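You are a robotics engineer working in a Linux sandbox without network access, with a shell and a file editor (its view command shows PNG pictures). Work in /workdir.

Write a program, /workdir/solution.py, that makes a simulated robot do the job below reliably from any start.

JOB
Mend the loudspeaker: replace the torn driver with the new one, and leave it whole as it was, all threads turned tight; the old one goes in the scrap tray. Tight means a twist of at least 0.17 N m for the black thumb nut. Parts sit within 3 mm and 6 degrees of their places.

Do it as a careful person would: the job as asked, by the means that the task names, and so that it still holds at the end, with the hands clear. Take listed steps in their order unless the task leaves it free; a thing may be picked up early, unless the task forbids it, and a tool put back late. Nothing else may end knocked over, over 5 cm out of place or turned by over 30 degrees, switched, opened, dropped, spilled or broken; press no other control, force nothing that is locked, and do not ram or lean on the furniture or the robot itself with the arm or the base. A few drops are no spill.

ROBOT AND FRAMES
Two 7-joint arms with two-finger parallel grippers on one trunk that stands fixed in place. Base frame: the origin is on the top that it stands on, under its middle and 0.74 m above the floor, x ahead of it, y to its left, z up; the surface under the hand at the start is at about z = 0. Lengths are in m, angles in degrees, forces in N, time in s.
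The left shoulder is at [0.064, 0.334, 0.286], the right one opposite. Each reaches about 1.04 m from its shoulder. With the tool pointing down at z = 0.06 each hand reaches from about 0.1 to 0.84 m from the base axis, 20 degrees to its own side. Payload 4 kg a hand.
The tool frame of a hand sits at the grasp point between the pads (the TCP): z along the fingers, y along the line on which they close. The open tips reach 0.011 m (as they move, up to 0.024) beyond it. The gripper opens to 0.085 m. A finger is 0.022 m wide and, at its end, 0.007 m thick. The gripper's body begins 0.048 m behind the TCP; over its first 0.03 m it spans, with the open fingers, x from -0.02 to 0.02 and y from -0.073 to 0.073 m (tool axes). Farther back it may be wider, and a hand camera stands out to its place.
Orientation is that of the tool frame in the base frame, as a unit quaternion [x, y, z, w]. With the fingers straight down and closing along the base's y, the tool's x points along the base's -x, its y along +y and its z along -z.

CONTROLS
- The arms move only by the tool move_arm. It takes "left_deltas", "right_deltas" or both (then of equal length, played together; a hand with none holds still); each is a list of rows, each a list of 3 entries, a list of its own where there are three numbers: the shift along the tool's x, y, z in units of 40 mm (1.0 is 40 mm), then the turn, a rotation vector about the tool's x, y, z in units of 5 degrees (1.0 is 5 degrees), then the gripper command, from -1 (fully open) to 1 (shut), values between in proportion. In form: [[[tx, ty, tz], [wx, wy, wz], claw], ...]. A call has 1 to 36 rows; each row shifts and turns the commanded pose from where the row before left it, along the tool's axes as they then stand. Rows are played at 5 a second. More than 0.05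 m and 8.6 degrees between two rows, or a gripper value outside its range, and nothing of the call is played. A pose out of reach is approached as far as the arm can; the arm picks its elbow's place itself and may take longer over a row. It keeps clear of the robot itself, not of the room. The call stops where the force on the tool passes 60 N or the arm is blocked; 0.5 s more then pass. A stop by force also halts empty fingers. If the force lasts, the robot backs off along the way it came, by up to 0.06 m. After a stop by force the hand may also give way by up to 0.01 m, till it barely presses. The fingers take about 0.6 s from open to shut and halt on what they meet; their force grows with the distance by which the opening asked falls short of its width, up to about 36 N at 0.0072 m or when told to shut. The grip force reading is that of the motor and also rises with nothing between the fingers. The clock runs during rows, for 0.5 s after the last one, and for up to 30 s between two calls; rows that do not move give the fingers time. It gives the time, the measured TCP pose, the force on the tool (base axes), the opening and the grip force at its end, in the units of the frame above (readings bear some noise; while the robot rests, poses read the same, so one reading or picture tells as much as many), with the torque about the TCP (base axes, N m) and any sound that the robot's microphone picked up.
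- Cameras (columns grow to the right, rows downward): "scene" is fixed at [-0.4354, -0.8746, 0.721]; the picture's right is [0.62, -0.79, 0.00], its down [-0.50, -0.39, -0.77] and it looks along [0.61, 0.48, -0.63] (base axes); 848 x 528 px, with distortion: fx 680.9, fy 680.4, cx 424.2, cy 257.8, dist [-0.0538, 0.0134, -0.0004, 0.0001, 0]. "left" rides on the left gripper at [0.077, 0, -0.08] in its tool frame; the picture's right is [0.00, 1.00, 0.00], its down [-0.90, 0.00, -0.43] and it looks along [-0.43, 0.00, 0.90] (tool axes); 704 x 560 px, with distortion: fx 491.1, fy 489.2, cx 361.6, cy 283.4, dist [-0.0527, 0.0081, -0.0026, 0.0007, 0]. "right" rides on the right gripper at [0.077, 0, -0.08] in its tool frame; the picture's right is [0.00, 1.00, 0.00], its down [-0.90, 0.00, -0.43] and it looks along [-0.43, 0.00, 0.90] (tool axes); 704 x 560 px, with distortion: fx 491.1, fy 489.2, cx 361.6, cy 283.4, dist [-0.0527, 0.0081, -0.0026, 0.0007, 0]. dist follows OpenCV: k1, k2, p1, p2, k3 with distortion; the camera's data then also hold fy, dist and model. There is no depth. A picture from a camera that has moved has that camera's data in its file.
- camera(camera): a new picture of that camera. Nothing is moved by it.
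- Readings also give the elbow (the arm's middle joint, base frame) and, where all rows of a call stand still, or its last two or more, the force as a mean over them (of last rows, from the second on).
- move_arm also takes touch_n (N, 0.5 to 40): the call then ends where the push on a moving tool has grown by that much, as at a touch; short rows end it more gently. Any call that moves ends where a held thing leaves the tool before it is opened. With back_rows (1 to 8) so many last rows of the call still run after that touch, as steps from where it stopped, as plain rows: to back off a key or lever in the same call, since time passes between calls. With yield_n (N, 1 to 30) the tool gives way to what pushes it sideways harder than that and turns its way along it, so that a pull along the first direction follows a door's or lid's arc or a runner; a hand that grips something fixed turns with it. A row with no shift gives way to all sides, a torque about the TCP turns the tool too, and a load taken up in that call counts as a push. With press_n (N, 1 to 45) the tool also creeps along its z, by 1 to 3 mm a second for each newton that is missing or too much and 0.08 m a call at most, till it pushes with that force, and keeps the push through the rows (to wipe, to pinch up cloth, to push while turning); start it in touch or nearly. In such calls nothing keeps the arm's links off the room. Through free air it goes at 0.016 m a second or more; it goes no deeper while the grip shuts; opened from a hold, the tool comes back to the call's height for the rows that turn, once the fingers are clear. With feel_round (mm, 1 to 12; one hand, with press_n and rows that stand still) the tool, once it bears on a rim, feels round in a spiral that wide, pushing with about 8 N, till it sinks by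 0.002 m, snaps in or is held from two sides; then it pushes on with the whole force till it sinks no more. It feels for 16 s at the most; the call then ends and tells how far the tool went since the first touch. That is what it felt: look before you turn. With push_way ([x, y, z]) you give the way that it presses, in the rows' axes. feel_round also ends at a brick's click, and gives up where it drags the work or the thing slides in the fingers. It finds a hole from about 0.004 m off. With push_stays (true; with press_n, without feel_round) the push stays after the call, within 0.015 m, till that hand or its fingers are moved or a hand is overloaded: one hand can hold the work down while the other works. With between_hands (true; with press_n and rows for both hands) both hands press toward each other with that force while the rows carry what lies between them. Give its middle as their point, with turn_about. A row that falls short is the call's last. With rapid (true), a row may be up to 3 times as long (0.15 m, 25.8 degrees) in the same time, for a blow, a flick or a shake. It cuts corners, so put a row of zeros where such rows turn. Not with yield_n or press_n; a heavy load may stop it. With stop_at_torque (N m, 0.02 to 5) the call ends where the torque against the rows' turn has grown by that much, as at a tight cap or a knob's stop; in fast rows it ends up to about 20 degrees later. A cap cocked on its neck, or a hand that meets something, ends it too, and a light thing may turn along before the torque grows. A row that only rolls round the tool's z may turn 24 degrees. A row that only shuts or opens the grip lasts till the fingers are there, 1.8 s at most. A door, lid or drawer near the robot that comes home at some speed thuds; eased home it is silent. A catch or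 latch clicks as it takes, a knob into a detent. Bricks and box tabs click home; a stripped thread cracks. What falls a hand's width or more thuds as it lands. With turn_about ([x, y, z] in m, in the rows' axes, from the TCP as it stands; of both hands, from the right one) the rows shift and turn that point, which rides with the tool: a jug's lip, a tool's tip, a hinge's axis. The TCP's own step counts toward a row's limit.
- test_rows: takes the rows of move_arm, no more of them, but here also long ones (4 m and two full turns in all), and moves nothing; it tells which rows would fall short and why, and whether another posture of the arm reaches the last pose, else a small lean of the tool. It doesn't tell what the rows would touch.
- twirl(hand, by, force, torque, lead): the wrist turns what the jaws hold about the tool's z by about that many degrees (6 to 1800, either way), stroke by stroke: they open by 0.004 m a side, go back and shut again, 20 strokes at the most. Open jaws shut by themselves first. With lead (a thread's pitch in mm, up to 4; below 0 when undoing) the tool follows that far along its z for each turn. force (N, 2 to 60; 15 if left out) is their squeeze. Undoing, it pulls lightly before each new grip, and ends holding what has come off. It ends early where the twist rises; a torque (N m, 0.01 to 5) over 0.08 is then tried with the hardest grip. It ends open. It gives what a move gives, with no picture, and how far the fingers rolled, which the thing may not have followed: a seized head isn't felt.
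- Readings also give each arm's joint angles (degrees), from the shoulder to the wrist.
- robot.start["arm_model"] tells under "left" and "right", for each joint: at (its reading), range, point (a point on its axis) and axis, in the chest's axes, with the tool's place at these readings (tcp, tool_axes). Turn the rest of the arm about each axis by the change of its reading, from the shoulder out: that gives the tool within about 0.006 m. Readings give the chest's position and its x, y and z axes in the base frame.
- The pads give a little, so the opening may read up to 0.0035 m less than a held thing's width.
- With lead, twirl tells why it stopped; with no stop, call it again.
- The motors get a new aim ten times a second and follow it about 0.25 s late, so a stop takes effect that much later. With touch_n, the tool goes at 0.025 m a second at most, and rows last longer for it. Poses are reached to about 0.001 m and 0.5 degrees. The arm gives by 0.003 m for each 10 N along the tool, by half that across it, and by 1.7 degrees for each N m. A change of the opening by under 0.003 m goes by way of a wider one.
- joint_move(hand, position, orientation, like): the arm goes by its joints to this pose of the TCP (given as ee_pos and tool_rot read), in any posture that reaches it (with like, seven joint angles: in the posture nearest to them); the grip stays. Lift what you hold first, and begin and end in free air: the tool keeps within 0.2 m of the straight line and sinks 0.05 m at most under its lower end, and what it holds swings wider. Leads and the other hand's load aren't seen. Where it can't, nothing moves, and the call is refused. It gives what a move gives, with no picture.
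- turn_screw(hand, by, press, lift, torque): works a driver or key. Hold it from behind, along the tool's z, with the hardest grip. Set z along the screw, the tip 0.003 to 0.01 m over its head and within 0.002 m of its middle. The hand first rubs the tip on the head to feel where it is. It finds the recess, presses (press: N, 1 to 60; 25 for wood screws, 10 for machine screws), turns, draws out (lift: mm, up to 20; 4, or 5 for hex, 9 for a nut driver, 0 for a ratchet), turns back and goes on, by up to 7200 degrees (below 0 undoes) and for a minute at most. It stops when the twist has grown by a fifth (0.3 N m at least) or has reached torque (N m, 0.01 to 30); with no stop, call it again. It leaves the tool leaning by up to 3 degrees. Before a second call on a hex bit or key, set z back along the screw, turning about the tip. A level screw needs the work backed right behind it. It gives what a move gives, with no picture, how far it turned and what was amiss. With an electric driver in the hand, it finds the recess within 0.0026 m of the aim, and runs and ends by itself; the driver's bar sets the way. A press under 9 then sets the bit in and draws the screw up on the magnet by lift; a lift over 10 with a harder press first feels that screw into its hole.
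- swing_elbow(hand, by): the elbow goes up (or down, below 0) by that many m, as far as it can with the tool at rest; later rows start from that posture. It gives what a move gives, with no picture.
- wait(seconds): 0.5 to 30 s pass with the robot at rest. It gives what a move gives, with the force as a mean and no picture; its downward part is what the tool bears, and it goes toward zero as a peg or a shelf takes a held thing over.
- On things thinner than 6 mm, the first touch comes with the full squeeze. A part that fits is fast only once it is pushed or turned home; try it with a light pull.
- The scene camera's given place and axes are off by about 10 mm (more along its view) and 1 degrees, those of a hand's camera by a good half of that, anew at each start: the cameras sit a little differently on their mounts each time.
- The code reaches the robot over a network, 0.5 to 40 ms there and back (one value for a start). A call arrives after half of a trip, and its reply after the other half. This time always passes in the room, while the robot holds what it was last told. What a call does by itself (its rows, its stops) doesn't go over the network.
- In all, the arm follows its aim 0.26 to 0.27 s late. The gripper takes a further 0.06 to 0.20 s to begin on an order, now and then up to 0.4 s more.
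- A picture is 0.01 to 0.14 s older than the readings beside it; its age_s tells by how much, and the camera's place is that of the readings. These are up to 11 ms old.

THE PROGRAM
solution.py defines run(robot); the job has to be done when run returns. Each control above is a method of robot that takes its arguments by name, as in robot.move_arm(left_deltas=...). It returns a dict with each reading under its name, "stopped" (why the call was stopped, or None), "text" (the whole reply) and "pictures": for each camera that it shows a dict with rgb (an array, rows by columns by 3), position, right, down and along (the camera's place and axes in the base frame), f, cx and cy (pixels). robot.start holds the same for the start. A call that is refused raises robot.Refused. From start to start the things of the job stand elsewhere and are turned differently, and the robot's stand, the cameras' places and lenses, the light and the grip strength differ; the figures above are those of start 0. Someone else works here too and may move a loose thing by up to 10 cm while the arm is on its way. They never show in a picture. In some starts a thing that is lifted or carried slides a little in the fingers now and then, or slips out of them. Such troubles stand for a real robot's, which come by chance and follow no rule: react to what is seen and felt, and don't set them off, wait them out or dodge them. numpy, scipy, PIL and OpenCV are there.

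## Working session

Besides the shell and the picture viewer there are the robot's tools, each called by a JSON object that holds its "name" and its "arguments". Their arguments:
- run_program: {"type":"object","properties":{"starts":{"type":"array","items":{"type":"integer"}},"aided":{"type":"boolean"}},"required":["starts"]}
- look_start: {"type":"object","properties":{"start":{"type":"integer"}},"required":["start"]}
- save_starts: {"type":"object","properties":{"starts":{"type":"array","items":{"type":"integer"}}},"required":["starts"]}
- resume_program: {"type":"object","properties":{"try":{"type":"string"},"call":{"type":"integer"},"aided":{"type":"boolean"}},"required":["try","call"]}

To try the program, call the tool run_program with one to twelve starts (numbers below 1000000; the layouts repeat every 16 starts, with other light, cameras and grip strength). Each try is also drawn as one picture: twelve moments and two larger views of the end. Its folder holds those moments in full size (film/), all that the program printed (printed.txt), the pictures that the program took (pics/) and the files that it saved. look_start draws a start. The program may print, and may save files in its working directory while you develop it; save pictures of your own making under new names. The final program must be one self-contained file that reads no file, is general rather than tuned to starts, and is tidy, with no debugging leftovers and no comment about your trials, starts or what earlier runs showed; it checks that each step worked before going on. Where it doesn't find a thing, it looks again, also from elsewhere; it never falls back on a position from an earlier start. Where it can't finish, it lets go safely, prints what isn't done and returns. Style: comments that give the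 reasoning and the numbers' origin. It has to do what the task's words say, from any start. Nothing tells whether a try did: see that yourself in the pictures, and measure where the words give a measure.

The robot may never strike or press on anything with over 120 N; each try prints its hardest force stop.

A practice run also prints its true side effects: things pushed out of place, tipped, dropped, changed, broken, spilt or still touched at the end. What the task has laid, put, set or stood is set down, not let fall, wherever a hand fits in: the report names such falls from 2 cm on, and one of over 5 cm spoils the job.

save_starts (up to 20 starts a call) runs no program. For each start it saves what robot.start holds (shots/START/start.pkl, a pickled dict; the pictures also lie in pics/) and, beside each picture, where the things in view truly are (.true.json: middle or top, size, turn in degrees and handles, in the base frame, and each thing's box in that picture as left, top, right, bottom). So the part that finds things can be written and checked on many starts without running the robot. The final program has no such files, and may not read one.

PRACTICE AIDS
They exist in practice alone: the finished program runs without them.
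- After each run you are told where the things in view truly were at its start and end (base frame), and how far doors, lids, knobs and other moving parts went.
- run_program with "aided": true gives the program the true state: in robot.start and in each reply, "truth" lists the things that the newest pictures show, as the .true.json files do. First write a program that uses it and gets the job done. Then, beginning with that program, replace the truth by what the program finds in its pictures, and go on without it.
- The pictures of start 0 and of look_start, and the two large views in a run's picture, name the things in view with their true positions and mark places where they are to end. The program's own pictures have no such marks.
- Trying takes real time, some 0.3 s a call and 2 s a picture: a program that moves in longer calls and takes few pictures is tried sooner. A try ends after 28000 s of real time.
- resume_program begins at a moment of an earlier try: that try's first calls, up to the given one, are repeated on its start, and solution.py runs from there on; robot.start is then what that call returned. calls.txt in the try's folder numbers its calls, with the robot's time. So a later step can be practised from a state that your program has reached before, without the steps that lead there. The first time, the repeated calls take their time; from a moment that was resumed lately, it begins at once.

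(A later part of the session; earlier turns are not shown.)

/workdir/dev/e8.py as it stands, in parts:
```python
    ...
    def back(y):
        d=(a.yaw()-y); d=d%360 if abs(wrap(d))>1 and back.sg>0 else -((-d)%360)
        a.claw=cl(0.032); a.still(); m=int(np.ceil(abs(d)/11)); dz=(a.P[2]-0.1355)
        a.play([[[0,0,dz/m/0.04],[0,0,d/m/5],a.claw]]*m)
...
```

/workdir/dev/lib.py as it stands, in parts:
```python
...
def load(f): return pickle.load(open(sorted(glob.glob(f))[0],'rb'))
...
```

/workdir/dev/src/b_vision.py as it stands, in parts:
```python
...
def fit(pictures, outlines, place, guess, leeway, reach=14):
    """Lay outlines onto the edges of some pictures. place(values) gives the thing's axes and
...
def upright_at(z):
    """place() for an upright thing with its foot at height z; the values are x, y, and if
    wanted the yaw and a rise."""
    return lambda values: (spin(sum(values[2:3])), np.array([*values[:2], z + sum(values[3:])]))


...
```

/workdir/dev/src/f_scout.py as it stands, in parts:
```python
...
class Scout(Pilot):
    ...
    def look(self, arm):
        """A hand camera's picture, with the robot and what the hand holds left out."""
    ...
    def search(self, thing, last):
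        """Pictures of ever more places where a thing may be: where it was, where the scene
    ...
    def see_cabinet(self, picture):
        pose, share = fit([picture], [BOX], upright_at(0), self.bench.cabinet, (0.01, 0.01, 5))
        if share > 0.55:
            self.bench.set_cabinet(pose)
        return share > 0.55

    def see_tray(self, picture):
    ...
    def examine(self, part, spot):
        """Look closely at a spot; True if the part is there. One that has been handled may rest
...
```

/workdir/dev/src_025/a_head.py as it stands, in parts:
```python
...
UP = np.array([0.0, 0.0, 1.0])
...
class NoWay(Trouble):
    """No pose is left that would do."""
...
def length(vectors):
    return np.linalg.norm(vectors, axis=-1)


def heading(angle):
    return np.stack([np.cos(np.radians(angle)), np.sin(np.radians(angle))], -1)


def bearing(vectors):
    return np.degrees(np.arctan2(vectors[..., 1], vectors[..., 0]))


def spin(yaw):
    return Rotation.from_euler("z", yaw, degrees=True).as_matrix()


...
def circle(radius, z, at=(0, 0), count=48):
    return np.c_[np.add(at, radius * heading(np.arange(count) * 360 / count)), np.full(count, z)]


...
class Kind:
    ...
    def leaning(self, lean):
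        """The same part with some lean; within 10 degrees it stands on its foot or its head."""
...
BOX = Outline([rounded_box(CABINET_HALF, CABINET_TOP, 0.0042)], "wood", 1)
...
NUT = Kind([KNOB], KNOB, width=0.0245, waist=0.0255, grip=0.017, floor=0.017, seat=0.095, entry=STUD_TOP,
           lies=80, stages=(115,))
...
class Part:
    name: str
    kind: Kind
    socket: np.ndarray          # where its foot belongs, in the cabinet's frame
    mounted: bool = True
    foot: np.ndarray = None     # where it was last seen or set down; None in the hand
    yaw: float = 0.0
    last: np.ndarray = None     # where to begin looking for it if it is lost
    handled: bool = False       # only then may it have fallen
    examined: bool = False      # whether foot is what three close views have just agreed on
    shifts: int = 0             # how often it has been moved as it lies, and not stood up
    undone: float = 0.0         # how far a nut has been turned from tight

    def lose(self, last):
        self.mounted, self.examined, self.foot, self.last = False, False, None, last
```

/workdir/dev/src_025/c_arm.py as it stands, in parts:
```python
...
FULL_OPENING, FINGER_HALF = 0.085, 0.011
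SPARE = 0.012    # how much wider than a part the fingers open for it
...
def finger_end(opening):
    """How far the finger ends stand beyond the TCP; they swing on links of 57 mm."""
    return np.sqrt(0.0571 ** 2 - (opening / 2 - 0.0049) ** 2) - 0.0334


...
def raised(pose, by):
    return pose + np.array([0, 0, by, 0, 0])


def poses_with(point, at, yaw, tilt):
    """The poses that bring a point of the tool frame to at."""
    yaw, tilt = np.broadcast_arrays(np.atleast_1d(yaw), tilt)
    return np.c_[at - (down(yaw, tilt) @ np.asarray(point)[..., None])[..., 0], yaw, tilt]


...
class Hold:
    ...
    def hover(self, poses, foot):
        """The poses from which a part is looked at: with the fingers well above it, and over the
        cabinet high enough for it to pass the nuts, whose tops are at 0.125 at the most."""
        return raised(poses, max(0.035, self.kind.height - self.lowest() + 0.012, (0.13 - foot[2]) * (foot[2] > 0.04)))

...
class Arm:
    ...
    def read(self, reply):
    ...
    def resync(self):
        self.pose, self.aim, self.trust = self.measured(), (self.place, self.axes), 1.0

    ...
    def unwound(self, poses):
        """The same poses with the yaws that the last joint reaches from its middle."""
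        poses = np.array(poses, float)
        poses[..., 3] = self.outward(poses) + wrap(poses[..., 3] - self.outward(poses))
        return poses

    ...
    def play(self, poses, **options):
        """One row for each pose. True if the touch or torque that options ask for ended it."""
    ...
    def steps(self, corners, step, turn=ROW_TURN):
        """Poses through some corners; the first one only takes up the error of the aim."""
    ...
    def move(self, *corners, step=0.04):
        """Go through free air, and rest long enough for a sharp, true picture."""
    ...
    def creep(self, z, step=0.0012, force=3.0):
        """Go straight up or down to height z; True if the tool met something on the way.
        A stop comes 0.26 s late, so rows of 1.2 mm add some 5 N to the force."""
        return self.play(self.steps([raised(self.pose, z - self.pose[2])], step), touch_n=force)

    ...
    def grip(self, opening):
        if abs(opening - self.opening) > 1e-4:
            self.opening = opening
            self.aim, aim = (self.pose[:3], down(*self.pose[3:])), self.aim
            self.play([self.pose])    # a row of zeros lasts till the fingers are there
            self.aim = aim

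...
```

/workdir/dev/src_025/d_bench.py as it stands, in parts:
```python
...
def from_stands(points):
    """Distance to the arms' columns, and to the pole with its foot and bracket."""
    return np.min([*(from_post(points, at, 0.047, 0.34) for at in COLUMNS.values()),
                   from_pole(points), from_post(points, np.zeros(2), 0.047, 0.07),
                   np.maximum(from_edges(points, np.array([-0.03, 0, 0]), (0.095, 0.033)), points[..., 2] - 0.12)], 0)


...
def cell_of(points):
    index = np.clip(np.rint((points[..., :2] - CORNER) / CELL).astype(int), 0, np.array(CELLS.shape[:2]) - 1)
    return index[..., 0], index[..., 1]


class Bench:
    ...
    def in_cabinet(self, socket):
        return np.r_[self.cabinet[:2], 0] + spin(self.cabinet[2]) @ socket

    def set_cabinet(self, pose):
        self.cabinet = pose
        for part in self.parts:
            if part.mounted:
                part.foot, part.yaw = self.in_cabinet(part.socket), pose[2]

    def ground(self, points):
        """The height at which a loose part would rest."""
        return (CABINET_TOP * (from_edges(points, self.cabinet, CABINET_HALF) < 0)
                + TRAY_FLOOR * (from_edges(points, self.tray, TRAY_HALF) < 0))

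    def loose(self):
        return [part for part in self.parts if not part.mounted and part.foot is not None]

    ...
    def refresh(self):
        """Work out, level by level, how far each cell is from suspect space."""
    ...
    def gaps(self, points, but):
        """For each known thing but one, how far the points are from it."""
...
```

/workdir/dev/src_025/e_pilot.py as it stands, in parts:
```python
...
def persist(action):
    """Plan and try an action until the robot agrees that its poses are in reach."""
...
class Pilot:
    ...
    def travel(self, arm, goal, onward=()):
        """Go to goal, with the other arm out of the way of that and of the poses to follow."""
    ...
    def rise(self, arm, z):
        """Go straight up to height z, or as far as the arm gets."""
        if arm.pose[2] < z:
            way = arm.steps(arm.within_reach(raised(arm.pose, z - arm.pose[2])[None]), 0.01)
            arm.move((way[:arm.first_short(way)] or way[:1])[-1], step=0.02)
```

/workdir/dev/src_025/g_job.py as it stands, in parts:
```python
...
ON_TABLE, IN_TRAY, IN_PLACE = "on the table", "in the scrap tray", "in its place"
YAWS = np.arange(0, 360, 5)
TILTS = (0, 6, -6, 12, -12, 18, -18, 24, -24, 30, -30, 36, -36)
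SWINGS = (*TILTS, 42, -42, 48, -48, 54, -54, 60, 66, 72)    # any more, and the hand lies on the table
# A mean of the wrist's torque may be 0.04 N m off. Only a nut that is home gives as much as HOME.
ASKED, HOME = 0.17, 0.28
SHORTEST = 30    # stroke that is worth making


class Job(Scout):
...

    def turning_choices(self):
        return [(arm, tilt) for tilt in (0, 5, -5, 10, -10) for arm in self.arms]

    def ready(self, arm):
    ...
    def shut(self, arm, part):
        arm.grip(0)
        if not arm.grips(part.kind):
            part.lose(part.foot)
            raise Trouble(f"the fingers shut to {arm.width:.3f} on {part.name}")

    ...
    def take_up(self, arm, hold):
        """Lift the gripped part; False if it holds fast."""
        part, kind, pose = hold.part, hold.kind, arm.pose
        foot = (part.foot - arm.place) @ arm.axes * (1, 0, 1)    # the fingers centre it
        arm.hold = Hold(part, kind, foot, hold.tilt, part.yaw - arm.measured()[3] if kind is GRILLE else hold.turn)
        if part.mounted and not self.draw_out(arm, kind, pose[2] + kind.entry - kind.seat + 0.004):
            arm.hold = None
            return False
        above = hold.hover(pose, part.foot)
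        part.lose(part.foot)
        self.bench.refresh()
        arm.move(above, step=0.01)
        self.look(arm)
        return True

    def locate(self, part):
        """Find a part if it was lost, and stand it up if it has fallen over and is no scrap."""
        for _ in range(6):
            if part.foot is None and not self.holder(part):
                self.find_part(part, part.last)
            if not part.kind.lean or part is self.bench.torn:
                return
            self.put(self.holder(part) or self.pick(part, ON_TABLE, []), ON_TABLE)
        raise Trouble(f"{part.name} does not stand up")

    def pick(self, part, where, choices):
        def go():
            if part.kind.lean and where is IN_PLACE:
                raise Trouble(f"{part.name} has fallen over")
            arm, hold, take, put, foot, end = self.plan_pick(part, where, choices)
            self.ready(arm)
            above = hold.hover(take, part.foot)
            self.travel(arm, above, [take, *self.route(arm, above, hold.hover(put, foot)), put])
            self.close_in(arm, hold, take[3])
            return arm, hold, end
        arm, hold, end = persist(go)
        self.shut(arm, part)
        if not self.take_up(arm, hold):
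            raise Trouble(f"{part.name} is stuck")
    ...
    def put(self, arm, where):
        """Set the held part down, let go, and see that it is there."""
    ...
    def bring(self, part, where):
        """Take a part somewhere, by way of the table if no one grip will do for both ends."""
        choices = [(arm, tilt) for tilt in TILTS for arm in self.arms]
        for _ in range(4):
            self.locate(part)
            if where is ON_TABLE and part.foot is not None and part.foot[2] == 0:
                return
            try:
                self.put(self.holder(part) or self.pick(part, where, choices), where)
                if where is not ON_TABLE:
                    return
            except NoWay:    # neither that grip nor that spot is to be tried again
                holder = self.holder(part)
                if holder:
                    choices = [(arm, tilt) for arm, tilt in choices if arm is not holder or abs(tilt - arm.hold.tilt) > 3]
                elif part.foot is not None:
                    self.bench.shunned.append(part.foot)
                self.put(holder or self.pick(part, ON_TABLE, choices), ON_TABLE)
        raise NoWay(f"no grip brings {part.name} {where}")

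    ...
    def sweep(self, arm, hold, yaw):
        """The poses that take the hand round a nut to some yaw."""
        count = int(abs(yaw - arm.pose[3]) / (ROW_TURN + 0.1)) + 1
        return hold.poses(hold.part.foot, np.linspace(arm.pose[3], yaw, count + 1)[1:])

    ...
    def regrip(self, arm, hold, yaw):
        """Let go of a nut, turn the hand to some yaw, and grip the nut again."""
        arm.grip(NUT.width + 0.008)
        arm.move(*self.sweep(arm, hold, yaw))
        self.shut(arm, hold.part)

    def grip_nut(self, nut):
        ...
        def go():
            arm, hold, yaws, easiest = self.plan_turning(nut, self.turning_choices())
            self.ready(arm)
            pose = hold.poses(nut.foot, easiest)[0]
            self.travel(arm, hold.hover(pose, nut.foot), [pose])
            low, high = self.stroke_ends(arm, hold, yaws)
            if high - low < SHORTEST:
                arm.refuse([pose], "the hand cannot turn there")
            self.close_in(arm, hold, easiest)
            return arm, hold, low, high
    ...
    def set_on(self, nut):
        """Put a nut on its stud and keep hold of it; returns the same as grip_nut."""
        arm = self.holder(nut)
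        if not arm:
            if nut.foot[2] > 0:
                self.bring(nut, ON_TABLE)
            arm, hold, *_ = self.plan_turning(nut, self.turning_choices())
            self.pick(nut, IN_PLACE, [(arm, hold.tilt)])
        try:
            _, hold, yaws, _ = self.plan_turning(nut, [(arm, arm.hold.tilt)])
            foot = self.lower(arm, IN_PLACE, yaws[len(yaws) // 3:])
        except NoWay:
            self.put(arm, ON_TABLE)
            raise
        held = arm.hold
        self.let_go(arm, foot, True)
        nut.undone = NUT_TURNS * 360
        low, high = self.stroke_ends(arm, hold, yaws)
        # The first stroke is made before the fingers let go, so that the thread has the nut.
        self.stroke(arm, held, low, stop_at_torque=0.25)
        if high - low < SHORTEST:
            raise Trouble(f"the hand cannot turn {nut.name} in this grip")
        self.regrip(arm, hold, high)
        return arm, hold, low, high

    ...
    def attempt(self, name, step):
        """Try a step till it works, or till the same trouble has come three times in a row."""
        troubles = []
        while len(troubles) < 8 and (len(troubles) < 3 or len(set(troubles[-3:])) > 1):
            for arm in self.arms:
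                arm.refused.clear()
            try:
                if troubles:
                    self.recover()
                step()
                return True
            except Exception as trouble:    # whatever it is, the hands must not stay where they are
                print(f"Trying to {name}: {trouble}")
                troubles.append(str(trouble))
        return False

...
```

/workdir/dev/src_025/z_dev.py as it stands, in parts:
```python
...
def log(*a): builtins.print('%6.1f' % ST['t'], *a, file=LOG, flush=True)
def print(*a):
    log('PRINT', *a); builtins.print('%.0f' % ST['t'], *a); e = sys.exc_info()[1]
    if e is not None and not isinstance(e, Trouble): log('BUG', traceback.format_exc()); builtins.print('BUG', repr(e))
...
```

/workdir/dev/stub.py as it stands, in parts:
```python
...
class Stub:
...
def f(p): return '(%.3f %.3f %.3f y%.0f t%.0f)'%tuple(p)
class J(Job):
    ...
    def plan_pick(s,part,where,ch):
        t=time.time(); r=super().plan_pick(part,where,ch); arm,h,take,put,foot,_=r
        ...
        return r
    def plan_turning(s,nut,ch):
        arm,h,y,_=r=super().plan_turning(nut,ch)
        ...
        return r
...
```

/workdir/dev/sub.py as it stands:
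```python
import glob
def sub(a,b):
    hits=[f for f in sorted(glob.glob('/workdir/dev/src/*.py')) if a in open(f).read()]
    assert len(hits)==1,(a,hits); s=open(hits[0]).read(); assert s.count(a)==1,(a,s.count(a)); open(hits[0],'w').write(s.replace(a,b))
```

```bash
cd /workdir; python3 - <<'E'
exec(open('/workdir/dev/sub.py').read())
sub('''        pose, share = fit([picture], [BOX], upright_at(0), self.bench.cabinet, (0.01, 0.01, 5))
        if share > 0.55:
            self.bench.set_cabinet(pose)
        return share > 0.55
''','''        pose, share = None, 0
        # If it has slid along two of its edges, those still fit; so the others are looked for too.
        for shift in (np.zeros(3), *circle(0.01, 0, count=4) @ spin(self.bench.cabinet[2]).T):
            values, fits = fit([picture], [BOX], upright_at(0), self.bench.cabinet + shift, (0.01, 0.01, 5))
            if fits > share + 0.05:
                pose, share = values, fits
            if share > 0.88:
                break
        if share > 0.6:
            self.bench.set_cabinet(pose)
        return share > 0.6
''')
sub('''    shifts: int = 0             # how often it has been moved as it lies, and not stood up
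''','''    shifts: int = 0             # how often it has been moved as it lies, and not stood up
    missed: bool = False        # whether the last attempt to pick it up has failed
    misses: int = 0             # how often that has been so
''')
sub('''        above = hold.hover(pose, part.foot)
        part.lose(part.foot)
''','''        above, part.missed, part.misses = hold.hover(pose, part.foot), False, 0
        part.lose(part.foot)
''')
sub('''    def locate(self, part):
        """Find a part if it was lost, and stand it up if it has fallen over and is no scrap."""
        for _ in range(6):
''','''    def shove(self, part):
        """Push a part over the table with the shut fingers, to where it has more room."""
        bench, kind = self.bench, part.kind
        ways = circle(1, 0, count=24)
        tracks = part.foot + ways[:, None] * np.linspace(0, SHOVE, 8)[:, None]
        _, *gaps = bench.gaps(tracks, part)
        room = np.min([*gaps, from_stands(tracks), bench.leeway[0][cell_of(tracks)] * -1], 0) - kind.radius
        # From 0.028 behind a part, the fingers' links come down clear of it.
        reaches = np.linspace(-0.028, SHOVE - FINGER_HALF, 5)[:, None] - kind.radius

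        def go():
            options = []
            for arm, tilt, (way, room_there) in product(self.arms, (0, 12, -12, 24, -24), zip(ways, room)):
                if room_there.min() < min(room_there[0] - 0.002, 0.01) or not arm.mount.any():
                    continue
                ends = part.foot + way * reaches + UP * (0.004 + FINGER_HALF * abs(heading(tilt)[1]))
                poses = np.array([arm.unwound(poses_with(UP * finger_end(0), end, YAWS[::3], tilt)) for end in ends])
                cost = self.cost(arm, np.concatenate(poses), 0, but=part).reshape(len(ends), -1).max(0)
                cost += np.maximum(0.06 - room_there[-1], 0) / 0.005 + 1.5 * (arm is not self.busy)
                options.append((cost.min(), arm, poses[:, cost.argmin()], way))
            cost, arm, poses, way = min(options, key=lambda option: option[0], default=[np.inf] * 4)
            if np.isinf(cost):
                raise NoWay(f"{part.name} cannot be pushed")
            poses[:, 3] = poses[0, 3]
            self.travel(arm, raised(poses[0], kind.height + 0.02), poses)
            return arm, poses, way
        arm, poses, way = persist(go)
        arm.grip(0)
        if arm.creep(poses[0, 2]):
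            arm.blocked.append(poses[0])
        else:
            part.lose(part.foot + way * SHOVE)
            if arm.play(arm.steps(poses[-1:], 0.002), touch_n=3):    # the cabinet would slide at 4 N
                arm.resync()
            arm.move(arm.pose - np.r_[way * 0.02, 0, 0], step=0.01)
        self.rise(arm, poses[0, 2] + kind.height + 0.02)
        arm.grip(kind.width + SPARE)

    def review(self, part):
        """After a miss, look anew at a loose part and at those round it, which it may have hit.
        Every second time it is also pushed away from them."""
        part.missed, part.misses = False, part.misses + 1
        near = [other for other in self.bench.loose() if length(other.foot - part.foot) < 0.12]
        for other in sorted(near, key=lambda other: other is part):
            other.lose(other.foot)
            other.handled = True
            with suppress(NoWay):
                self.examine(other, other.last)
        self.bench.refresh()
        if part.misses % 2 == 0 and part.foot is not None and not self.bench.ground(part.foot):
            with suppress(NoWay):
                self.shove(part)

    def locate(self, part):
        """Find a part if it was lost, and stand it up if it has fallen over and is no scrap."""
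        if part.missed and part in self.bench.loose():
            self.review(part)
        for _ in range(6):
''')
sub('''            return arm, hold, end
        arm, hold, end = persist(go)
''','''            return arm, hold, end
        part.missed = True
        arm, hold, end = persist(go)
''')
sub('''SHORTEST = 30    # stroke that is worth making
''','''SHORTEST = 30    # stroke that is worth making
SHOVE = 0.07     # from the middle of the cabinet's wall, this takes a part past its corner
''')
sub('''        """Let go of a nut, turn the hand to some yaw, and grip the nut again."""
        arm.grip(NUT.width + 0.008)
        arm.move(*self.sweep(arm, hold, yaw))
        self.shut(arm, hold.part)
''','''        """Let go of a nut, turn the hand to some yaw, and grip the nut again. In short strokes the
        hand's errors add up and walk the cabinet, and the nut with it, out of the fingers. So now
        and then it is gripped where it is seen to be, and the next stroke takes it back."""
        nut, bench, home = hold.part, self.bench, self.bench.in_cabinet(hold.part.socket)
        arm.grip(NUT.width + 0.008)
        arm.move(*self.sweep(arm, hold, yaw))
        nut.grips += 1
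        if nut.grips % 8 == 0 and self.see_cabinet(self.look(arm)):
            drift = nut.foot - home
            bench.set_cabinet(bench.cabinet - drift)
            if length(drift) > 0.002:
                arm.move(arm.pose + np.r_[drift, 0, 0])
        self.shut(arm, nut)
''')
sub('''    undone: float = 0.0         # how far a nut has been turned from tight
''','''    undone: float = 0.0         # how far a nut has been turned from tight
    grips: int = 0              # how often it has been gripped anew for that
''')
sub('''        """Try a step till it works, or till the same trouble has come three times in a row."""
        troubles = []
        while len(troubles) < 8 and (len(troubles) < 3 or len(set(troubles[-3:])) > 1):''','''        """Try a step till it works, or till the same trouble has come five times in a row."""
        troubles = []
        while len(troubles) < 12 and (len(troubles) < 5 or len(set(troubles[-5:])) > 1):''')
E
grep -n "def signed_distance" -A3 dev/src/d_bench.py; grep -n "leeway" dev/src/d_bench.py
```

```text
37:def signed_distance(inside):
38-    return CELL * (ndimage.distance_transform_edt(inside) - ndimage.distance_transform_edt(~inside))
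39-
40-
126:        self.leeway = np.array([signed_distance(level & room) for level in [*clear, room]])
131:        return np.maximum(0.02 - self.leeway[(level, *cell_of(points))].min(-1), 0) / 0.05
154:        return self.leeway[LEVELS][cell_of(points)]
209:        between = self.leeway[0][cell_of(cells[:, None] + way[:, None] * np.linspace(0, 1, 20)[:, None])].min(1)
```

```bash
cd /workdir; python3 - <<'E'
exec(open('/workdir/dev/sub.py').read())
sub("bench.leeway[0][cell_of(tracks)] * -1]","bench.leeway[0][cell_of(tracks)]]")
sub('''        self.mounted, self.examined, self.foot, self.last = False, False, None, last
''','''        self.mounted = self.examined = self.missed = False
        self.foot, self.last = None, last
''')
sub('''        above, part.missed, part.misses = hold.hover(pose, part.foot), False, 0
''','''        above, part.misses = hold.hover(pose, part.foot), 0
''')
sub('''        part.missed, part.misses = False, part.misses + 1
        near = [other for other in self.bench.loose() if length(other.foot - part.foot) < 0.12]
        for other in sorted(near, key=lambda other: other is part):
''','''        part.misses += 1
        near = [other for other in self.bench.loose()
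                if other is not part and other.foot[2] == 0 and length(other.foot - part.foot) < 0.12]
        for other in (*near, part):
''')
sub('''            if nut.foot[2] > 0:
                self.bring(nut, ON_TABLE)
            arm, hold, *_ = self.plan_turning(nut, self.turning_choices())
''','''            if nut.foot[2] > 0 or nut.misses:    # it may take a more slanting grip to get it from there
                self.bench.shunned.append(nut.foot)
                self.put(self.pick(nut, ON_TABLE, self.choices(TILTS)), ON_TABLE)
            nut.missed = True
            arm, hold, *_ = self.plan_turning(nut, self.choices(TURNING_TILTS))
''')
sub('''    def turning_choices(self):
        return [(arm, tilt) for tilt in (0, 5, -5, 10, -10) for arm in self.arms]
''','''    def choices(self, tilts):
        return [(arm, tilt) for tilt in tilts for arm in self.arms]
''')
sub("self.plan_turning(nut, self.turning_choices())","self.plan_turning(nut, self.choices(TURNING_TILTS))")
sub("        choices = [(arm, tilt) for tilt in TILTS for arm in self.arms]\n","        choices = self.choices(TILTS)\n")
sub('''TILTS = (0, 6, -6, 12, -12, 18, -18, 24, -24, 30, -30, 36, -36)
''','''TILTS = (0, 6, -6, 12, -12, 18, -18, 24, -24, 30, -30, 36, -36)
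TURNING_TILTS = (0, 5, -5, 10, -10)    # with more, a finger's corner would scrape the grille
''')
E
grep -n "turning_choices" -r dev --include=*.py -l | grep -v src_0; cat /tmp/d219.py; cat dev/stub.py | head -70; cat dev/p5.py dev/p6.py
```

```text
import sys; sys.argv=['x','0']
exec(open('/workdir/dev/stub.py').read())
r=Stub(11); j=J(r); r.job=j
d=load('/workdir/runs/023_start219/state_07.pkl'); b=j.bench; b.__dict__.update(d['bench']); b.empty=np.unpackbits(d['empty'])[:b.empty.size].reshape(b.empty.shape)>0
for p,v in zip(b.parts,d['parts']): p.mounted,p.foot,p.yaw,p.undone=v
b.refresh(); arm=j.arms[1]; foot=j.goals(b.new,IN_PLACE)[0][0]
for a in j.arms:
  for tilt in (0,-6,-10,-11.3,-12,-13,-18,-24,6,12,18,24):
    h=Hold.planned(b.new,tilt); poses,c=j.grips_at(a,h,foot,YAWS)
    hv=h.hover(poses,foot); k=c.argmin(); sp=lambda P:length(a.links(P)[:,2]-a.links(P)[:,0])
    print(a.side,tilt,'n',np.isfinite(c).sum(),'best %.1f'%c.min(),YAWS[k],'span %.4f %.4f'%(sp(poses)[k],sp(hv)[k]),'strain ok',np.isfinite(a.strain(poses)).sum(),'hover ok',np.isfinite(a.strain(hv)).sum(),'haz ok',np.isfinite(b.hazard(poses,0.062,but=b.new)).sum())
# planner test with a perfect stub robot, things from the truth
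exec(open('/workdir/dev/lib.py').read())
import sys
class Stub:
    class Refused(Exception): pass
    def __init__(s,i):
        s.start=load(f'/workdir/shots/{i}/start.pkl'); s.st=dict(s.start); s.t=0; s.job=None
    def test_rows(s,**k): 
        assert len(list(k.values())[0])<=36
        return {'text':'every row is in reach'}
    def wait(s,seconds): return s.st
    def swing_elbow(s,hand,by): s.st[hand+'_joint angles'][2]=0; return s.st
    def move_arm(s,touch_n=None,stop_at_torque=None,**k):
        (key,rows),=k.items(); side=key[:-7]; p=np.array(s.st[side+'_ee_pos']); R=Rotation.from_quat(s.st[side+'_tool_rot']); s.st['stopped']=None
        arm=[a for a in s.job.arms if a.side==side][0]; assert 1<=len(rows)<=36; s.t+=0.5+0.2*len(rows)
        for sh,tu,c in rows:
            assert length(np.array(sh))*0.04<=0.05 and length(np.array(tu))*5<=8.6,(sh,tu)
            p=p+R.apply(np.array(sh)*0.04); R=R*Rotation.from_rotvec(np.array(tu)*5,degrees=True)
        if touch_n and arm.hold and rows[-1][0][2]>0: p[2]+=0.006; s.st['stopped']='asked line'
        s.st[side+'_wrist_torque']=[0,0,max(0,(25-s.part.undone)*0.006) if hasattr(s,'part') else 0]
        y=bearing(R.as_matrix()[:,1])+90
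        s.st[side+"_ee_pos"]=p; s.st[side+"_elbow"]=arm.links(np.r_[p,y,0][None])[0,1]; s.st[side+'_tool_rot']=R.as_quat(); s.st[side+'_gripper_width']=(1-c)/2*0.085 if c<1 else s.part.kind.width
        q=list(s.st[side+'_joint angles']); q[6]=arm.hand*wrap(y-bearing(p[:2]-arm.column)); s.st[side+'_joint angles']=q
        return s.st
def f(p): return '(%.3f %.3f %.3f y%.0f t%.0f)'%tuple(p)
class J(Job):
    def look(s,arm): return None
    def see_cabinet(s,p): return True
    def see_tray(s,p): return True
    def see_part(s,p,q): return True
    def see_hold(s,a,p): pass
    def calibrate(s,arm): arm.mount+=1e-6
    def aim(s,arm,where,foot,yaw): return foot,yaw
    def shut(s,arm,part): s.robot.part=part; super().shut(arm,part)
    def plan_pick(s,part,where,ch):
        t=time.time(); r=super().plan_pick(part,where,ch); arm,h,take,put,foot,_=r
        if arm.mount.any(): print('   pick',part.name,where,arm.side,f(take),f(put),'%.1f %.1f'%(s.grips_at(arm,h,part.foot,take[3])[1][0],s.grips_at(arm,h,foot,put[3])[1][0]),'%.1fs'%(time.time()-t))
        return r
    def plan_turning(s,nut,ch):
        arm,h,y,_=r=super().plan_turning(nut,ch)
        if arm.mount.any() and nut.mounted: print('   turn',nut.name,arm.side,'tilt',h.tilt,'%.0f..%.0f'%(y[0],y[-1]),'%.1f'%s.grips_at(arm,h,nut.foot,y)[1].max())
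        return r
    def let_go(s,arm,foot,m):
        if not m and arm.hold.part.kind is NUT: print('        parked',foot[:2])
        super().let_go(arm,foot,m)
    def drive(s,arm,way,onward=()):
        if V>1 or (V and sys._getframe(1).f_code.co_name=='step_aside'): print('        ',sys._getframe(1).f_code.co_name,arm.side,f(way[-1]),'top %.2f'%max(w[2] for w in way))
        super().drive(arm,way,onward)
    def route(s,arm,a,b,o=()):
        try: return super().route(arm,a,b,o)
        except Replan: raise
    def survey(s):
        b=s.bench; T=s.T; c=T['loudspeaker cabinet']
        b.set_cabinet(np.r_[np.array(c['centre'][:2])+spin(c['yaw'])[:2,:2]@[0,0.0067],c['yaw']])
        t=T.get('scrap tray',dict(centre=[0.13,0.17],yaw=40)); b.tray=np.r_[t['centre'][:2],t['yaw']]; b.new.foot=np.r_[T['new driver']['centre'][:2],0]
        l=T.get('loudspeaker leaflet',dict(centre=[-0.2,-0.15],yaw=90)); lp=np.r_[l['centre'][:2],l['yaw']]
        n=heading(s.normal); d=CELLS[...,:2]@n; back=lp[:2]@n+0.12
        ok=(d<back)&(d>back-0.6)&(length(CELLS[...,:2]-b.cabinet[:2])<0.45)&(from_edges(CELLS,lp,np.array([0.21,0.1]))>0)&~b.footprints(0.01)
        b.empty[:]=ok
        fs=[f for f in sorted(glob.glob('/workdir/runs/*/state_01.pkl')) if int(f.split('_start')[1].split('/')[0])%16==s.layout%16]
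        if fs:
            d=pickle.load(open(fs[-1],'rb')); b.empty=np.unpackbits(d['empty'])[:b.empty.size].reshape(b.empty.shape)>0; b.tray=d['bench']['tray']
        b.covered=~b.empty[0]; b.steepest[:]=0.5
        if fs and 'covered' in d['bench']: b.covered=d['bench']['covered']; b.steepest=d['bench']['steepest']
        b.refresh()
        s.busy=min(s.arms,key=lambda a:length(a.column-b.cabinet[:2])); s.busy.mount+=1e-6
V=int(sys.argv[1])
_r=Arm.refuse
def refuse(s,p,why):
    print("      refuse",s.side,why,f(p[0])); _r(s,p,why)
def tosser(name, where=ON_TABLE):
    def toss(job):
        part = job.bench.nuts[0] if name == 'nut' else getattr(job.bench, name)
        log('TOSS', name); t0 = ST['t']; limit = DEV.get('limit', 4500); DEV['limit'] = min(limit, t0 + 800)
        try:
            arm = job.pick(part, ON_TABLE, [(a, t) for a in job.arms for t in (-36,)])
            def go():
                feet, cost = job.bench.spots(GRILLE); yaws = YAWS[::3]
                for tilt in (72, 66, 60, 48, 36):
                    poses = arm.unwound(np.c_[np.repeat(feet, len(yaws), 0) + UP * 0.07, np.tile(yaws, len(feet)), np.full(len(feet) * len(yaws), tilt)])
                    c = job.cost(arm, poses, arm.width) + 2 * np.repeat(cost, len(yaws))
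                    if c.min() < 25: break
                job.travel(arm, poses[c.argmin()])
            persist(go)
            log('INJECT DROP', part.name, 'lean %.0f' % (arm.pose[4] - arm.hold.tilt), mm(arm.place))
            arm.grip(min(arm.width + 0.025, FULL_OPENING)); arm.hold = None; part.last = arm.place; job.recover()
            log('TOSSED', name, job.attempt('mend toss', partial(job.bring, part, where)), '%.0f s' % (ST['t'] - t0))
        except (Trouble, RuntimeError) as e:
            log('TOSSED', name, 'failed', e)
        DEV['limit'] = limit
        job.stand_back() if any(a.hold for a in job.arms) else job.recover()
    return toss
def recheck(job):
    for nut in job.bench.nuts[:2]:
        arm, hold, low, high = job.grip_nut(nut)
        if arm.pose[3] - low < 16: job.regrip(arm, hold, high)
        out = []; y0 = arm.measured()[3]
        for k in range(6):
            job.robot.camera(camera=arm.side); t = true_of('nut', nut.foot)
            rs = []
            for _ in range(8): arm.read(job.robot.wait(seconds=0.5)); rs.append(arm.torque)
            out.append('%.1f:%.3f:%s' % (y0 - arm.measured()[3], np.mean(rs), t and t[1]))
            job.stroke(arm, hold, arm.pose[3] - 2)
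        log('RECHECK', nut.name, ' '.join(out))
        arm.grip(NUT.width + SPARE); job.rise(arm, arm.pose[2] + 0.035)
def rel(job, arm, nut):
    job.robot.camera(camera=arm.side); t = true_of('nut', nut.foot); c = true_of('cabinet', nut.foot)
    return wrap(t[1] - c[1]) if t and c else np.nan
def probe(job):
    for k, nut in enumerate(job.bench.nuts):
        arm, hold, low, high = job.grip_nut(nut)
        out = ['start %.0f' % rel(job, arm, nut)]
        job.regrip(arm, hold, low); job.stroke(arm, hold, min(high, low + 150))
        out.append('loose %.0f' % rel(job, arm, nut))
        if k < 2:
            tw = arm.twist
            def twist():
                r = tw(); out.append('%.0f:%.3f' % (rel(job, arm, nut), r)); return r
            arm.twist = twist
            job.spin_on(arm, hold, low, high); del arm.twist
        else:
            job.stroke(arm, hold, max(low, arm.pose[3] - nut.undone + 35))
            job.regrip(arm, hold, high)
            for _ in range(22):
                job.stroke(arm, hold, arm.pose[3] - 4); rs = []
                a = rel(job, arm, nut)
                for _ in range(16): arm.read(job.robot.wait(seconds=0.5)); rs.append(arm.torque)
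                out.append('%.0f/%.0f:%.2f/%.2f' % (a, rel(job, arm, nut), np.mean(rs[:5]), np.mean(rs[-8:])))
        arm.grip(NUT.width + SPARE); job.rise(arm, arm.pose[2] + 0.035)
        log('TIGHT', nut.name, ' '.join(out), 'END %.0f' % rel(job, arm, nut))
```

```bash
cd /workdir; sed -i 's/self.turning_choices()/XX/' dev/stub.py; for r in 224 235 251 245 226 233 238; do grep find_part runs/025_start$r/log.txt | tail -1 | cut -c1-140; done; sed -n 70,100p dev/stub.py
cat > /tmp/dsh.py <<'E'
import sys; sys.argv=['x','0']
exec(open('/workdir/dev/stub.py').read())
for st in (224,235,251,245,226,233,238):
    l=[x for x in open(f'/workdir/runs/025_start{st}/log.txt') if 'find_part' in x][-1]
    name,lean=re.search(r'find_part (.*) lean ([\d.]+)',l).groups()
    r=Stub(st%16); j=J(r); r.job=j
    d=load(f'/workdir/runs/025_start{st}/state_99.pkl'); b=j.bench; b.__dict__.update(d['bench']); b.empty=np.unpackbits(d['empty'])[:b.empty.size].reshape(b.empty.shape)>0
    for p,v in zip(b.parts,d['parts']): p.mounted,p.foot,p.yaw,p.undone=v
    for a,v in zip(j.arms,d['arms']): a.mount=v[0]
    part=[p for p in b.parts if p.name==name][0]; part.kind=part.kind.leaning(float(lean)); b.refresh(); r.part=part; j.busy=j.arms[d['busy']=='right']
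    print(st,name,lean,part.foot,'cab',b.cabinet,[(p.name,(p.foot-part.foot)[:2]) for p in b.loose() if p is not part and length(p.foot-part.foot)<0.12])
    tr=j.travel
    def travel(arm,goal,onward=()): print('   ',arm.side,f(onward[0]),f(onward[-1])); tr(arm,goal,onward)
    j.travel=travel
    for k in range(2):
        t=time.time()
        try:
            j.shove(part); part.foot=part.last*[1,1,0]; b.refresh(); print('    shoved to',part.foot,'%.1fs'%(time.time()-t))
        except NoWay as e: print('   ',e); break
        try: p=j.plan_pick(part,ON_TABLE,j.choices(TILTS)); print('    grip',f(p[2]),p[5].lean); break
        except NoWay as e: print('   ',e)
E
python3 /tmp/dsh.py
```

```text
 335.6   find_part nut 1 lean 78.83467446934266 yaw 363 [  69.  -638.3    0. ] | err [9.  0.7 7. ] yaw -60.0 tilt 80
1229.2   find_part the grille lean 165.84649941935675 yaw 83 [159.8 -26.9   0. ] | err [0.7 0.9 4. ] yaw 168.0 tilt 166
1434.9   find_part the grille lean 180 yaw 148 [176.9 -15.1   0. ] | err [1.1 0.2 0. ] yaw 118.0 tilt 180
1496.8   find_part the grille lean 180 yaw 255 [193.3 -18.1   3.6] | err [ 0.8  0.2 10.6] yaw -134.0 tilt 171
1039.8   find_part the grille lean 11.57574026907365 yaw 390 [230.6 -59.3   3.7] | err [-1.2 -5.7 17.7] yaw -121.0 tilt 23
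1435.4   find_part the grille lean 180 yaw -9 [ 148.4 -165.1    0. ] | err [0.7 0.7 0. ] yaw -39.0 tilt 180
1617.4   find_part nut 2 lean 19.05624975417298 yaw -140 [ 244.9 -172.5    0. ] | err [-0.1  0.5  0. ] yaw 142.0 tilt 0
    print("      refuse",s.side,why,f(p[0])); _r(s,p,why)
Arm.refuse=refuse
for i in map(int,sys.argv[2:]):
    r=Stub(i); j=J(r); r.job=j; j.T=truths(i); j.layout=i; j.normal={0:0,5:180,11:180}.get(i,45); print('layout',i); t=time.time(); j.mend(); print('  sim %.0f cpu %.0f'%(r.t,time.time()-t))
224 nut 1 78.83467446934266 [ 0.07 -0.64  0.  ] cab [  0.03  -0.55 268.83] []
    nut 1 cannot be pushed
235 the grille 165.84649941935675 [ 0.16 -0.03  0.  ] cab [  0.09  -0.18 143.25] [('nut 1', array([ 0.06, -0.05])), ('nut 3', array([0.04, 0.01])), ('the new driver', array([0.01, 0.07]))]
    the grille cannot be pushed
251 the grille 180 [ 0.18 -0.02  0.  ] cab [  0.08  -0.18 143.61] [('nut 1', array([ 0.04, -0.04])), ('the new driver', array([-0.01,  0.05]))]
    left (0.248 0.021 0.029 y-90 t-12) (0.173 -0.023 0.029 y-90 t-12)
    shoved to [ 0.12 -0.05  0.  ] 2.3s
   pick the grille on the table right (0.120 -0.048 0.027 y28 t-30) (-0.005 -0.480 0.027 y-180 t-30) 5.4 2.3 1.5s
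    grip (0.120 -0.048 0.027 y28 t-30) 180
245 the grille 180 [ 0.19 -0.02  0.  ] cab [ 0.15  0.15 76.05] [('nut 1', array([ 0.03, -0.  ])), ('nut 2', array([ 0.03, -0.06])), ('nut 3', array([-0.01,  0.04]))]
    left (0.230 0.045 0.034 y-120 t-24) (0.186 -0.031 0.034 y-120 t-24)
    shoved to [ 0.16 -0.08  0.  ] 2.6s
   pick the grille on the table left (0.162 -0.078 0.027 y-165 t24) (-0.064 0.500 0.027 y0 t24) 1.5 1.2 0.8s
    grip (0.162 -0.078 0.027 y-165 t24) 180
226 the grille 11.57574026907365 [ 0.23 -0.06  0.  ] cab [  0.2   -0.23 286.49] [('nut 2', array([-0.01,  0.02])), ('nut 3', array([0.05, 0.08]))]
    the grille cannot be pushed
233 the grille 180 [ 0.15 -0.17  0.  ] cab [  0.24  -0.28 306.41] [('nut 2', array([0.07, 0.09])), ('nut 3', array([-0.01,  0.01]))]
    the grille cannot be pushed
238 nut 2 19.05624975417298 [ 0.24 -0.17  0.  ] cab [ 0.25 -0.26  0.32] []
    left (0.292 -0.163 0.030 y-105 t24) (0.205 -0.163 0.030 y-105 t24)
    shoved to [ 0.17 -0.17  0.  ] 2.5s
    no grip gets hold of nut 2 as it lies
    left (0.222 -0.163 0.030 y-105 t24) (0.135 -0.163 0.030 y-105 t24)
    shoved to [ 0.1  -0.17  0.  ] 2.9s
   pick nut 2 on the table left (0.105 -0.172 0.045 y40 t0) (0.274 -0.100 0.043 y-180 t-19) 1.0 0.2 0.7s
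    grip (0.105 -0.172 0.045 y40 t0) 0
```

```bash
cd /workdir; cat > /tmp/dsh2.py <<'E'
exec(open('/tmp/dsh.py').read().split("    tr=j.travel")[0].replace("(224,235,251,245,226,233,238)","(224,235,226)")+'''
    bench=b; kind=part.kind; self=j
    ways = circle(1, 0, count=24)
    tracks = part.foot + ways[:, None] * np.linspace(0, SHOVE, 8)[:, None]
    _, *gaps = bench.gaps(tracks, part)
    room = np.min([*gaps, from_stands(tracks), bench.leeway[0][cell_of(tracks)]], 0) - kind.radius
    reaches = np.linspace(-0.028, SHOVE - FINGER_HALF, 5)[:, None] - kind.radius
    print(kind.radius)
    for way,rm in zip(ways,room):
        out=[]
        for arm in j.arms:
          for tilt in (0,24,-24):
            ends = part.foot + way * reaches + UP * (0.004 + FINGER_HALF * abs(heading(tilt)[1]))
            poses = np.array([arm.unwound(poses_with(UP * finger_end(0), end, YAWS[::3], tilt)) for end in ends])
            c=self.cost(arm, np.concatenate(poses), 0, but=part).reshape(len(ends), -1)
            out.append('%.0f'%c.max(0).min())
        print('  %4.0f'%bearing(way),'%.0f %.0f %.0f'%(rm[0]*1000,rm.min()*1000,rm[-1]*1000),out)
''')
E
python3 /tmp/dsh2.py
```

```text
224 nut 1 78.83467446934266 [ 0.07 -0.64  0.  ] cab [  0.03  -0.55 268.83] []
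0.026755372543958867
     0 -7 -32 -32 ['inf', 'inf', 'inf', 'inf', 'inf', '2']
    15 -7 -32 -32 ['inf', 'inf', 'inf', 'inf', 'inf', '2']
    30 -7 -28 -28 ['inf', 'inf', 'inf', 'inf', 'inf', 'inf']
    45 -7 -28 -19 ['inf', 'inf', 'inf', 'inf', 'inf', 'inf']
    60 -7 -33 -18 ['inf', 'inf', 'inf', 'inf', 'inf', 'inf']
    75 -7 -42 -35 ['inf', 'inf', 'inf', 'inf', 'inf', 'inf']
    90 -7 -53 -53 ['inf', 'inf', 'inf', 'inf', 'inf', 'inf']
   105 -7 -71 -71 ['inf', 'inf', 'inf', 'inf', 'inf', 'inf']
   120 -7 -67 -67 ['inf', 'inf', 'inf', 'inf', 'inf', 'inf']
   135 -7 -55 -55 ['inf', 'inf', 'inf', 'inf', 'inf', 'inf']
   150 -7 -40 -40 ['inf', 'inf', 'inf', 'inf', 'inf', 'inf']
   165 -7 -23 -23 ['inf', 'inf', 'inf', 'inf', 'inf', '2']
   180 -7 -7 -5 ['inf', 'inf', 'inf', 'inf', 'inf', 'inf']
  -165 -7 -7 13 ['inf', 'inf', 'inf', 'inf', 'inf', 'inf']
  -150 -7 -7 30 ['inf', 'inf', 'inf', 'inf', 'inf', 'inf']
  -135 -7 -7 44 ['inf', 'inf', 'inf', 'inf', 'inf', 'inf']
  -120 -7 -7 55 ['inf', 'inf', 'inf', 'inf', 'inf', 'inf']
  -105 -7 -7 61 ['inf', 'inf', 'inf', 'inf', 'inf', 'inf']
   -90 -7 -7 47 ['inf', 'inf', 'inf', 'inf', 'inf', 'inf']
   -75 -7 -7 29 ['inf', 'inf', 'inf', 'inf', 'inf', 'inf']
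   -60 -7 -7 23 ['inf', 'inf', 'inf', 'inf', 'inf', 'inf']
   -45 -7 -7 14 ['inf', 'inf', 'inf', 'inf', 'inf', 'inf']
   -30 -7 -7 1 ['inf', 'inf', 'inf', 'inf', 'inf', 'inf']
   -15 -7 -18 -14 ['inf', 'inf', 'inf', 'inf', 'inf', 'inf']
235 the grille 165.84649941935675 [ 0.16 -0.03  0.  ] cab [  0.09  -0.18 143.25] [('nut 1', array([ 0.06, -0.05])), ('nut 3', array([0.04, 0.01])), ('the new driver', array([0.01, 0.07]))]
0.05561089618947756
     0 -27 -62 -38 ['inf', 'inf', 'inf', 'inf', 'inf', 'inf']
    15 -27 -63 -38 ['inf', 'inf', 'inf', 'inf', 'inf', 'inf']
    30 -27 -53 -33 ['inf', 'inf', 'inf', 'inf', 'inf', 'inf']
    45 -27 -43 -34 ['inf', 'inf', 'inf', 'inf', 'inf', 'inf']
    60 -27 -52 -52 ['inf', 'inf', 'inf', 'inf', 'inf', 'inf']
    75 -27 -70 -70 ['inf', 'inf', 'inf', 'inf', 'inf', 'inf']
    90 -27 -73 -73 ['inf', '3', '3', 'inf', '3', '3']
   105 -27 -55 -55 ['2', '3', '3', 'inf', '8', '3']
   120 -27 -39 -37 ['3', '8', 'inf', 'inf', '7', '7']
   135 -27 -27 -20 ['inf', 'inf', 'inf', 'inf', 'inf', 'inf']
   150 -27 -27 -21 ['inf', 'inf', 'inf', 'inf', 'inf', 'inf']
   165 -27 -28 -28 ['inf', 'inf', 'inf', 'inf', 'inf', 'inf']
   180 -27 -31 -31 ['inf', 'inf', 'inf', 'inf', 'inf', 'inf']
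  -165 -27 -28 -28 ['inf', 'inf', 'inf', 'inf', 'inf', 'inf']
  -150 -27 -27 -24 ['inf', 'inf', 'inf', 'inf', 'inf', 'inf']
  -135 -27 -30 -30 ['3', 'inf', 'inf', '3', 'inf', 'inf']
  -120 -27 -43 -43 ['inf', 'inf', 'inf', 'inf', 'inf', 'inf']
  -105 -27 -45 -45 ['inf', 'inf', 'inf', 'inf', 'inf', 'inf']
   -90 -27 -36 -36 ['inf', 'inf', 'inf', 'inf', 'inf', 'inf']
   -75 -27 -27 -23 ['inf', 'inf', 'inf', 'inf', 'inf', 'inf']
   -60 -27 -41 -41 ['inf', 'inf', 'inf', 'inf', 'inf', 'inf']
   -45 -27 -56 -56 ['inf', '6', '6', 'inf', '6', '6']
   -30 -27 -49 -49 ['inf', '7', '7', 'inf', '7', '7']
   -15 -27 -51 -32 ['inf', '9', '8', 'inf', '9', '8']
226 the grille 11.57574026907365 [ 0.23 -0.06  0.  ] cab [  0.2   -0.23 286.49] [('nut 2', array([-0.01,  0.02])), ('nut 3', array([0.05, 0.08]))]
0.05611226645867274
     0 -47 -47 -36 ['inf', 'inf', 'inf', 'inf', 'inf', 'inf']
    15 -47 -47 -28 ['inf', 'inf', 'inf', 'inf', 'inf', 'inf']
    30 -47 -47 -23 ['inf', 'inf', 'inf', 'inf', 'inf', 'inf']
    45 -47 -47 -39 ['inf', 'inf', 'inf', 'inf', 'inf', 'inf']
    60 -47 -50 -44 ['inf', 'inf', 'inf', 'inf', 'inf', 'inf']
    75 -47 -53 -34 ['inf', 'inf', 'inf', 'inf', 'inf', 'inf']
    90 -47 -58 -17 ['inf', 'inf', 'inf', 'inf', 'inf', 'inf']
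   105 -47 -63 -18 ['inf', 'inf', 'inf', 'inf', 'inf', 'inf']
   120 -47 -67 -19 ['inf', 'inf', 'inf', 'inf', 'inf', 'inf']
   135 -47 -63 -18 ['inf', 'inf', 'inf', 'inf', 'inf', 'inf']
   150 -47 -58 -16 ['inf', 'inf', 'inf', 'inf', 'inf', 'inf']
   165 -47 -53 -12 ['inf', 'inf', 'inf', 'inf', 'inf', 'inf']
   180 -47 -50 -6 ['inf', 'inf', 'inf', 'inf', 'inf', 'inf']
  -165 -47 -48 -1 ['inf', 'inf', 'inf', 'inf', 'inf', 'inf']
  -150 -47 -47 4 ['inf', 'inf', 'inf', 'inf', 'inf', 'inf']
  -135 -47 -47 4 ['inf', 'inf', 'inf', 'inf', 'inf', 'inf']
  -120 -47 -47 -10 ['inf', 'inf', 'inf', 'inf', 'inf', 'inf']
  -105 -47 -47 -22 ['inf', 'inf', 'inf', 'inf', 'inf', 'inf']
   -90 -47 -47 -29 ['inf', 'inf', 'inf', 'inf', 'inf', 'inf']
   -75 -47 -47 -32 ['inf', 'inf', 'inf', 'inf', 'inf', 'inf']
   -60 -47 -47 -36 ['inf', 'inf', 'inf', 'inf', 'inf', 'inf']
   -45 -47 -47 -42 ['inf', 'inf', 'inf', 'inf', 'inf', 'inf']
   -30 -47 -47 -36 ['inf', 'inf', 'inf', 'inf', 'inf', 'inf']
   -15 -47 -47 -46 ['inf', 'inf', 'inf', 'inf', 'inf', 'inf']
```

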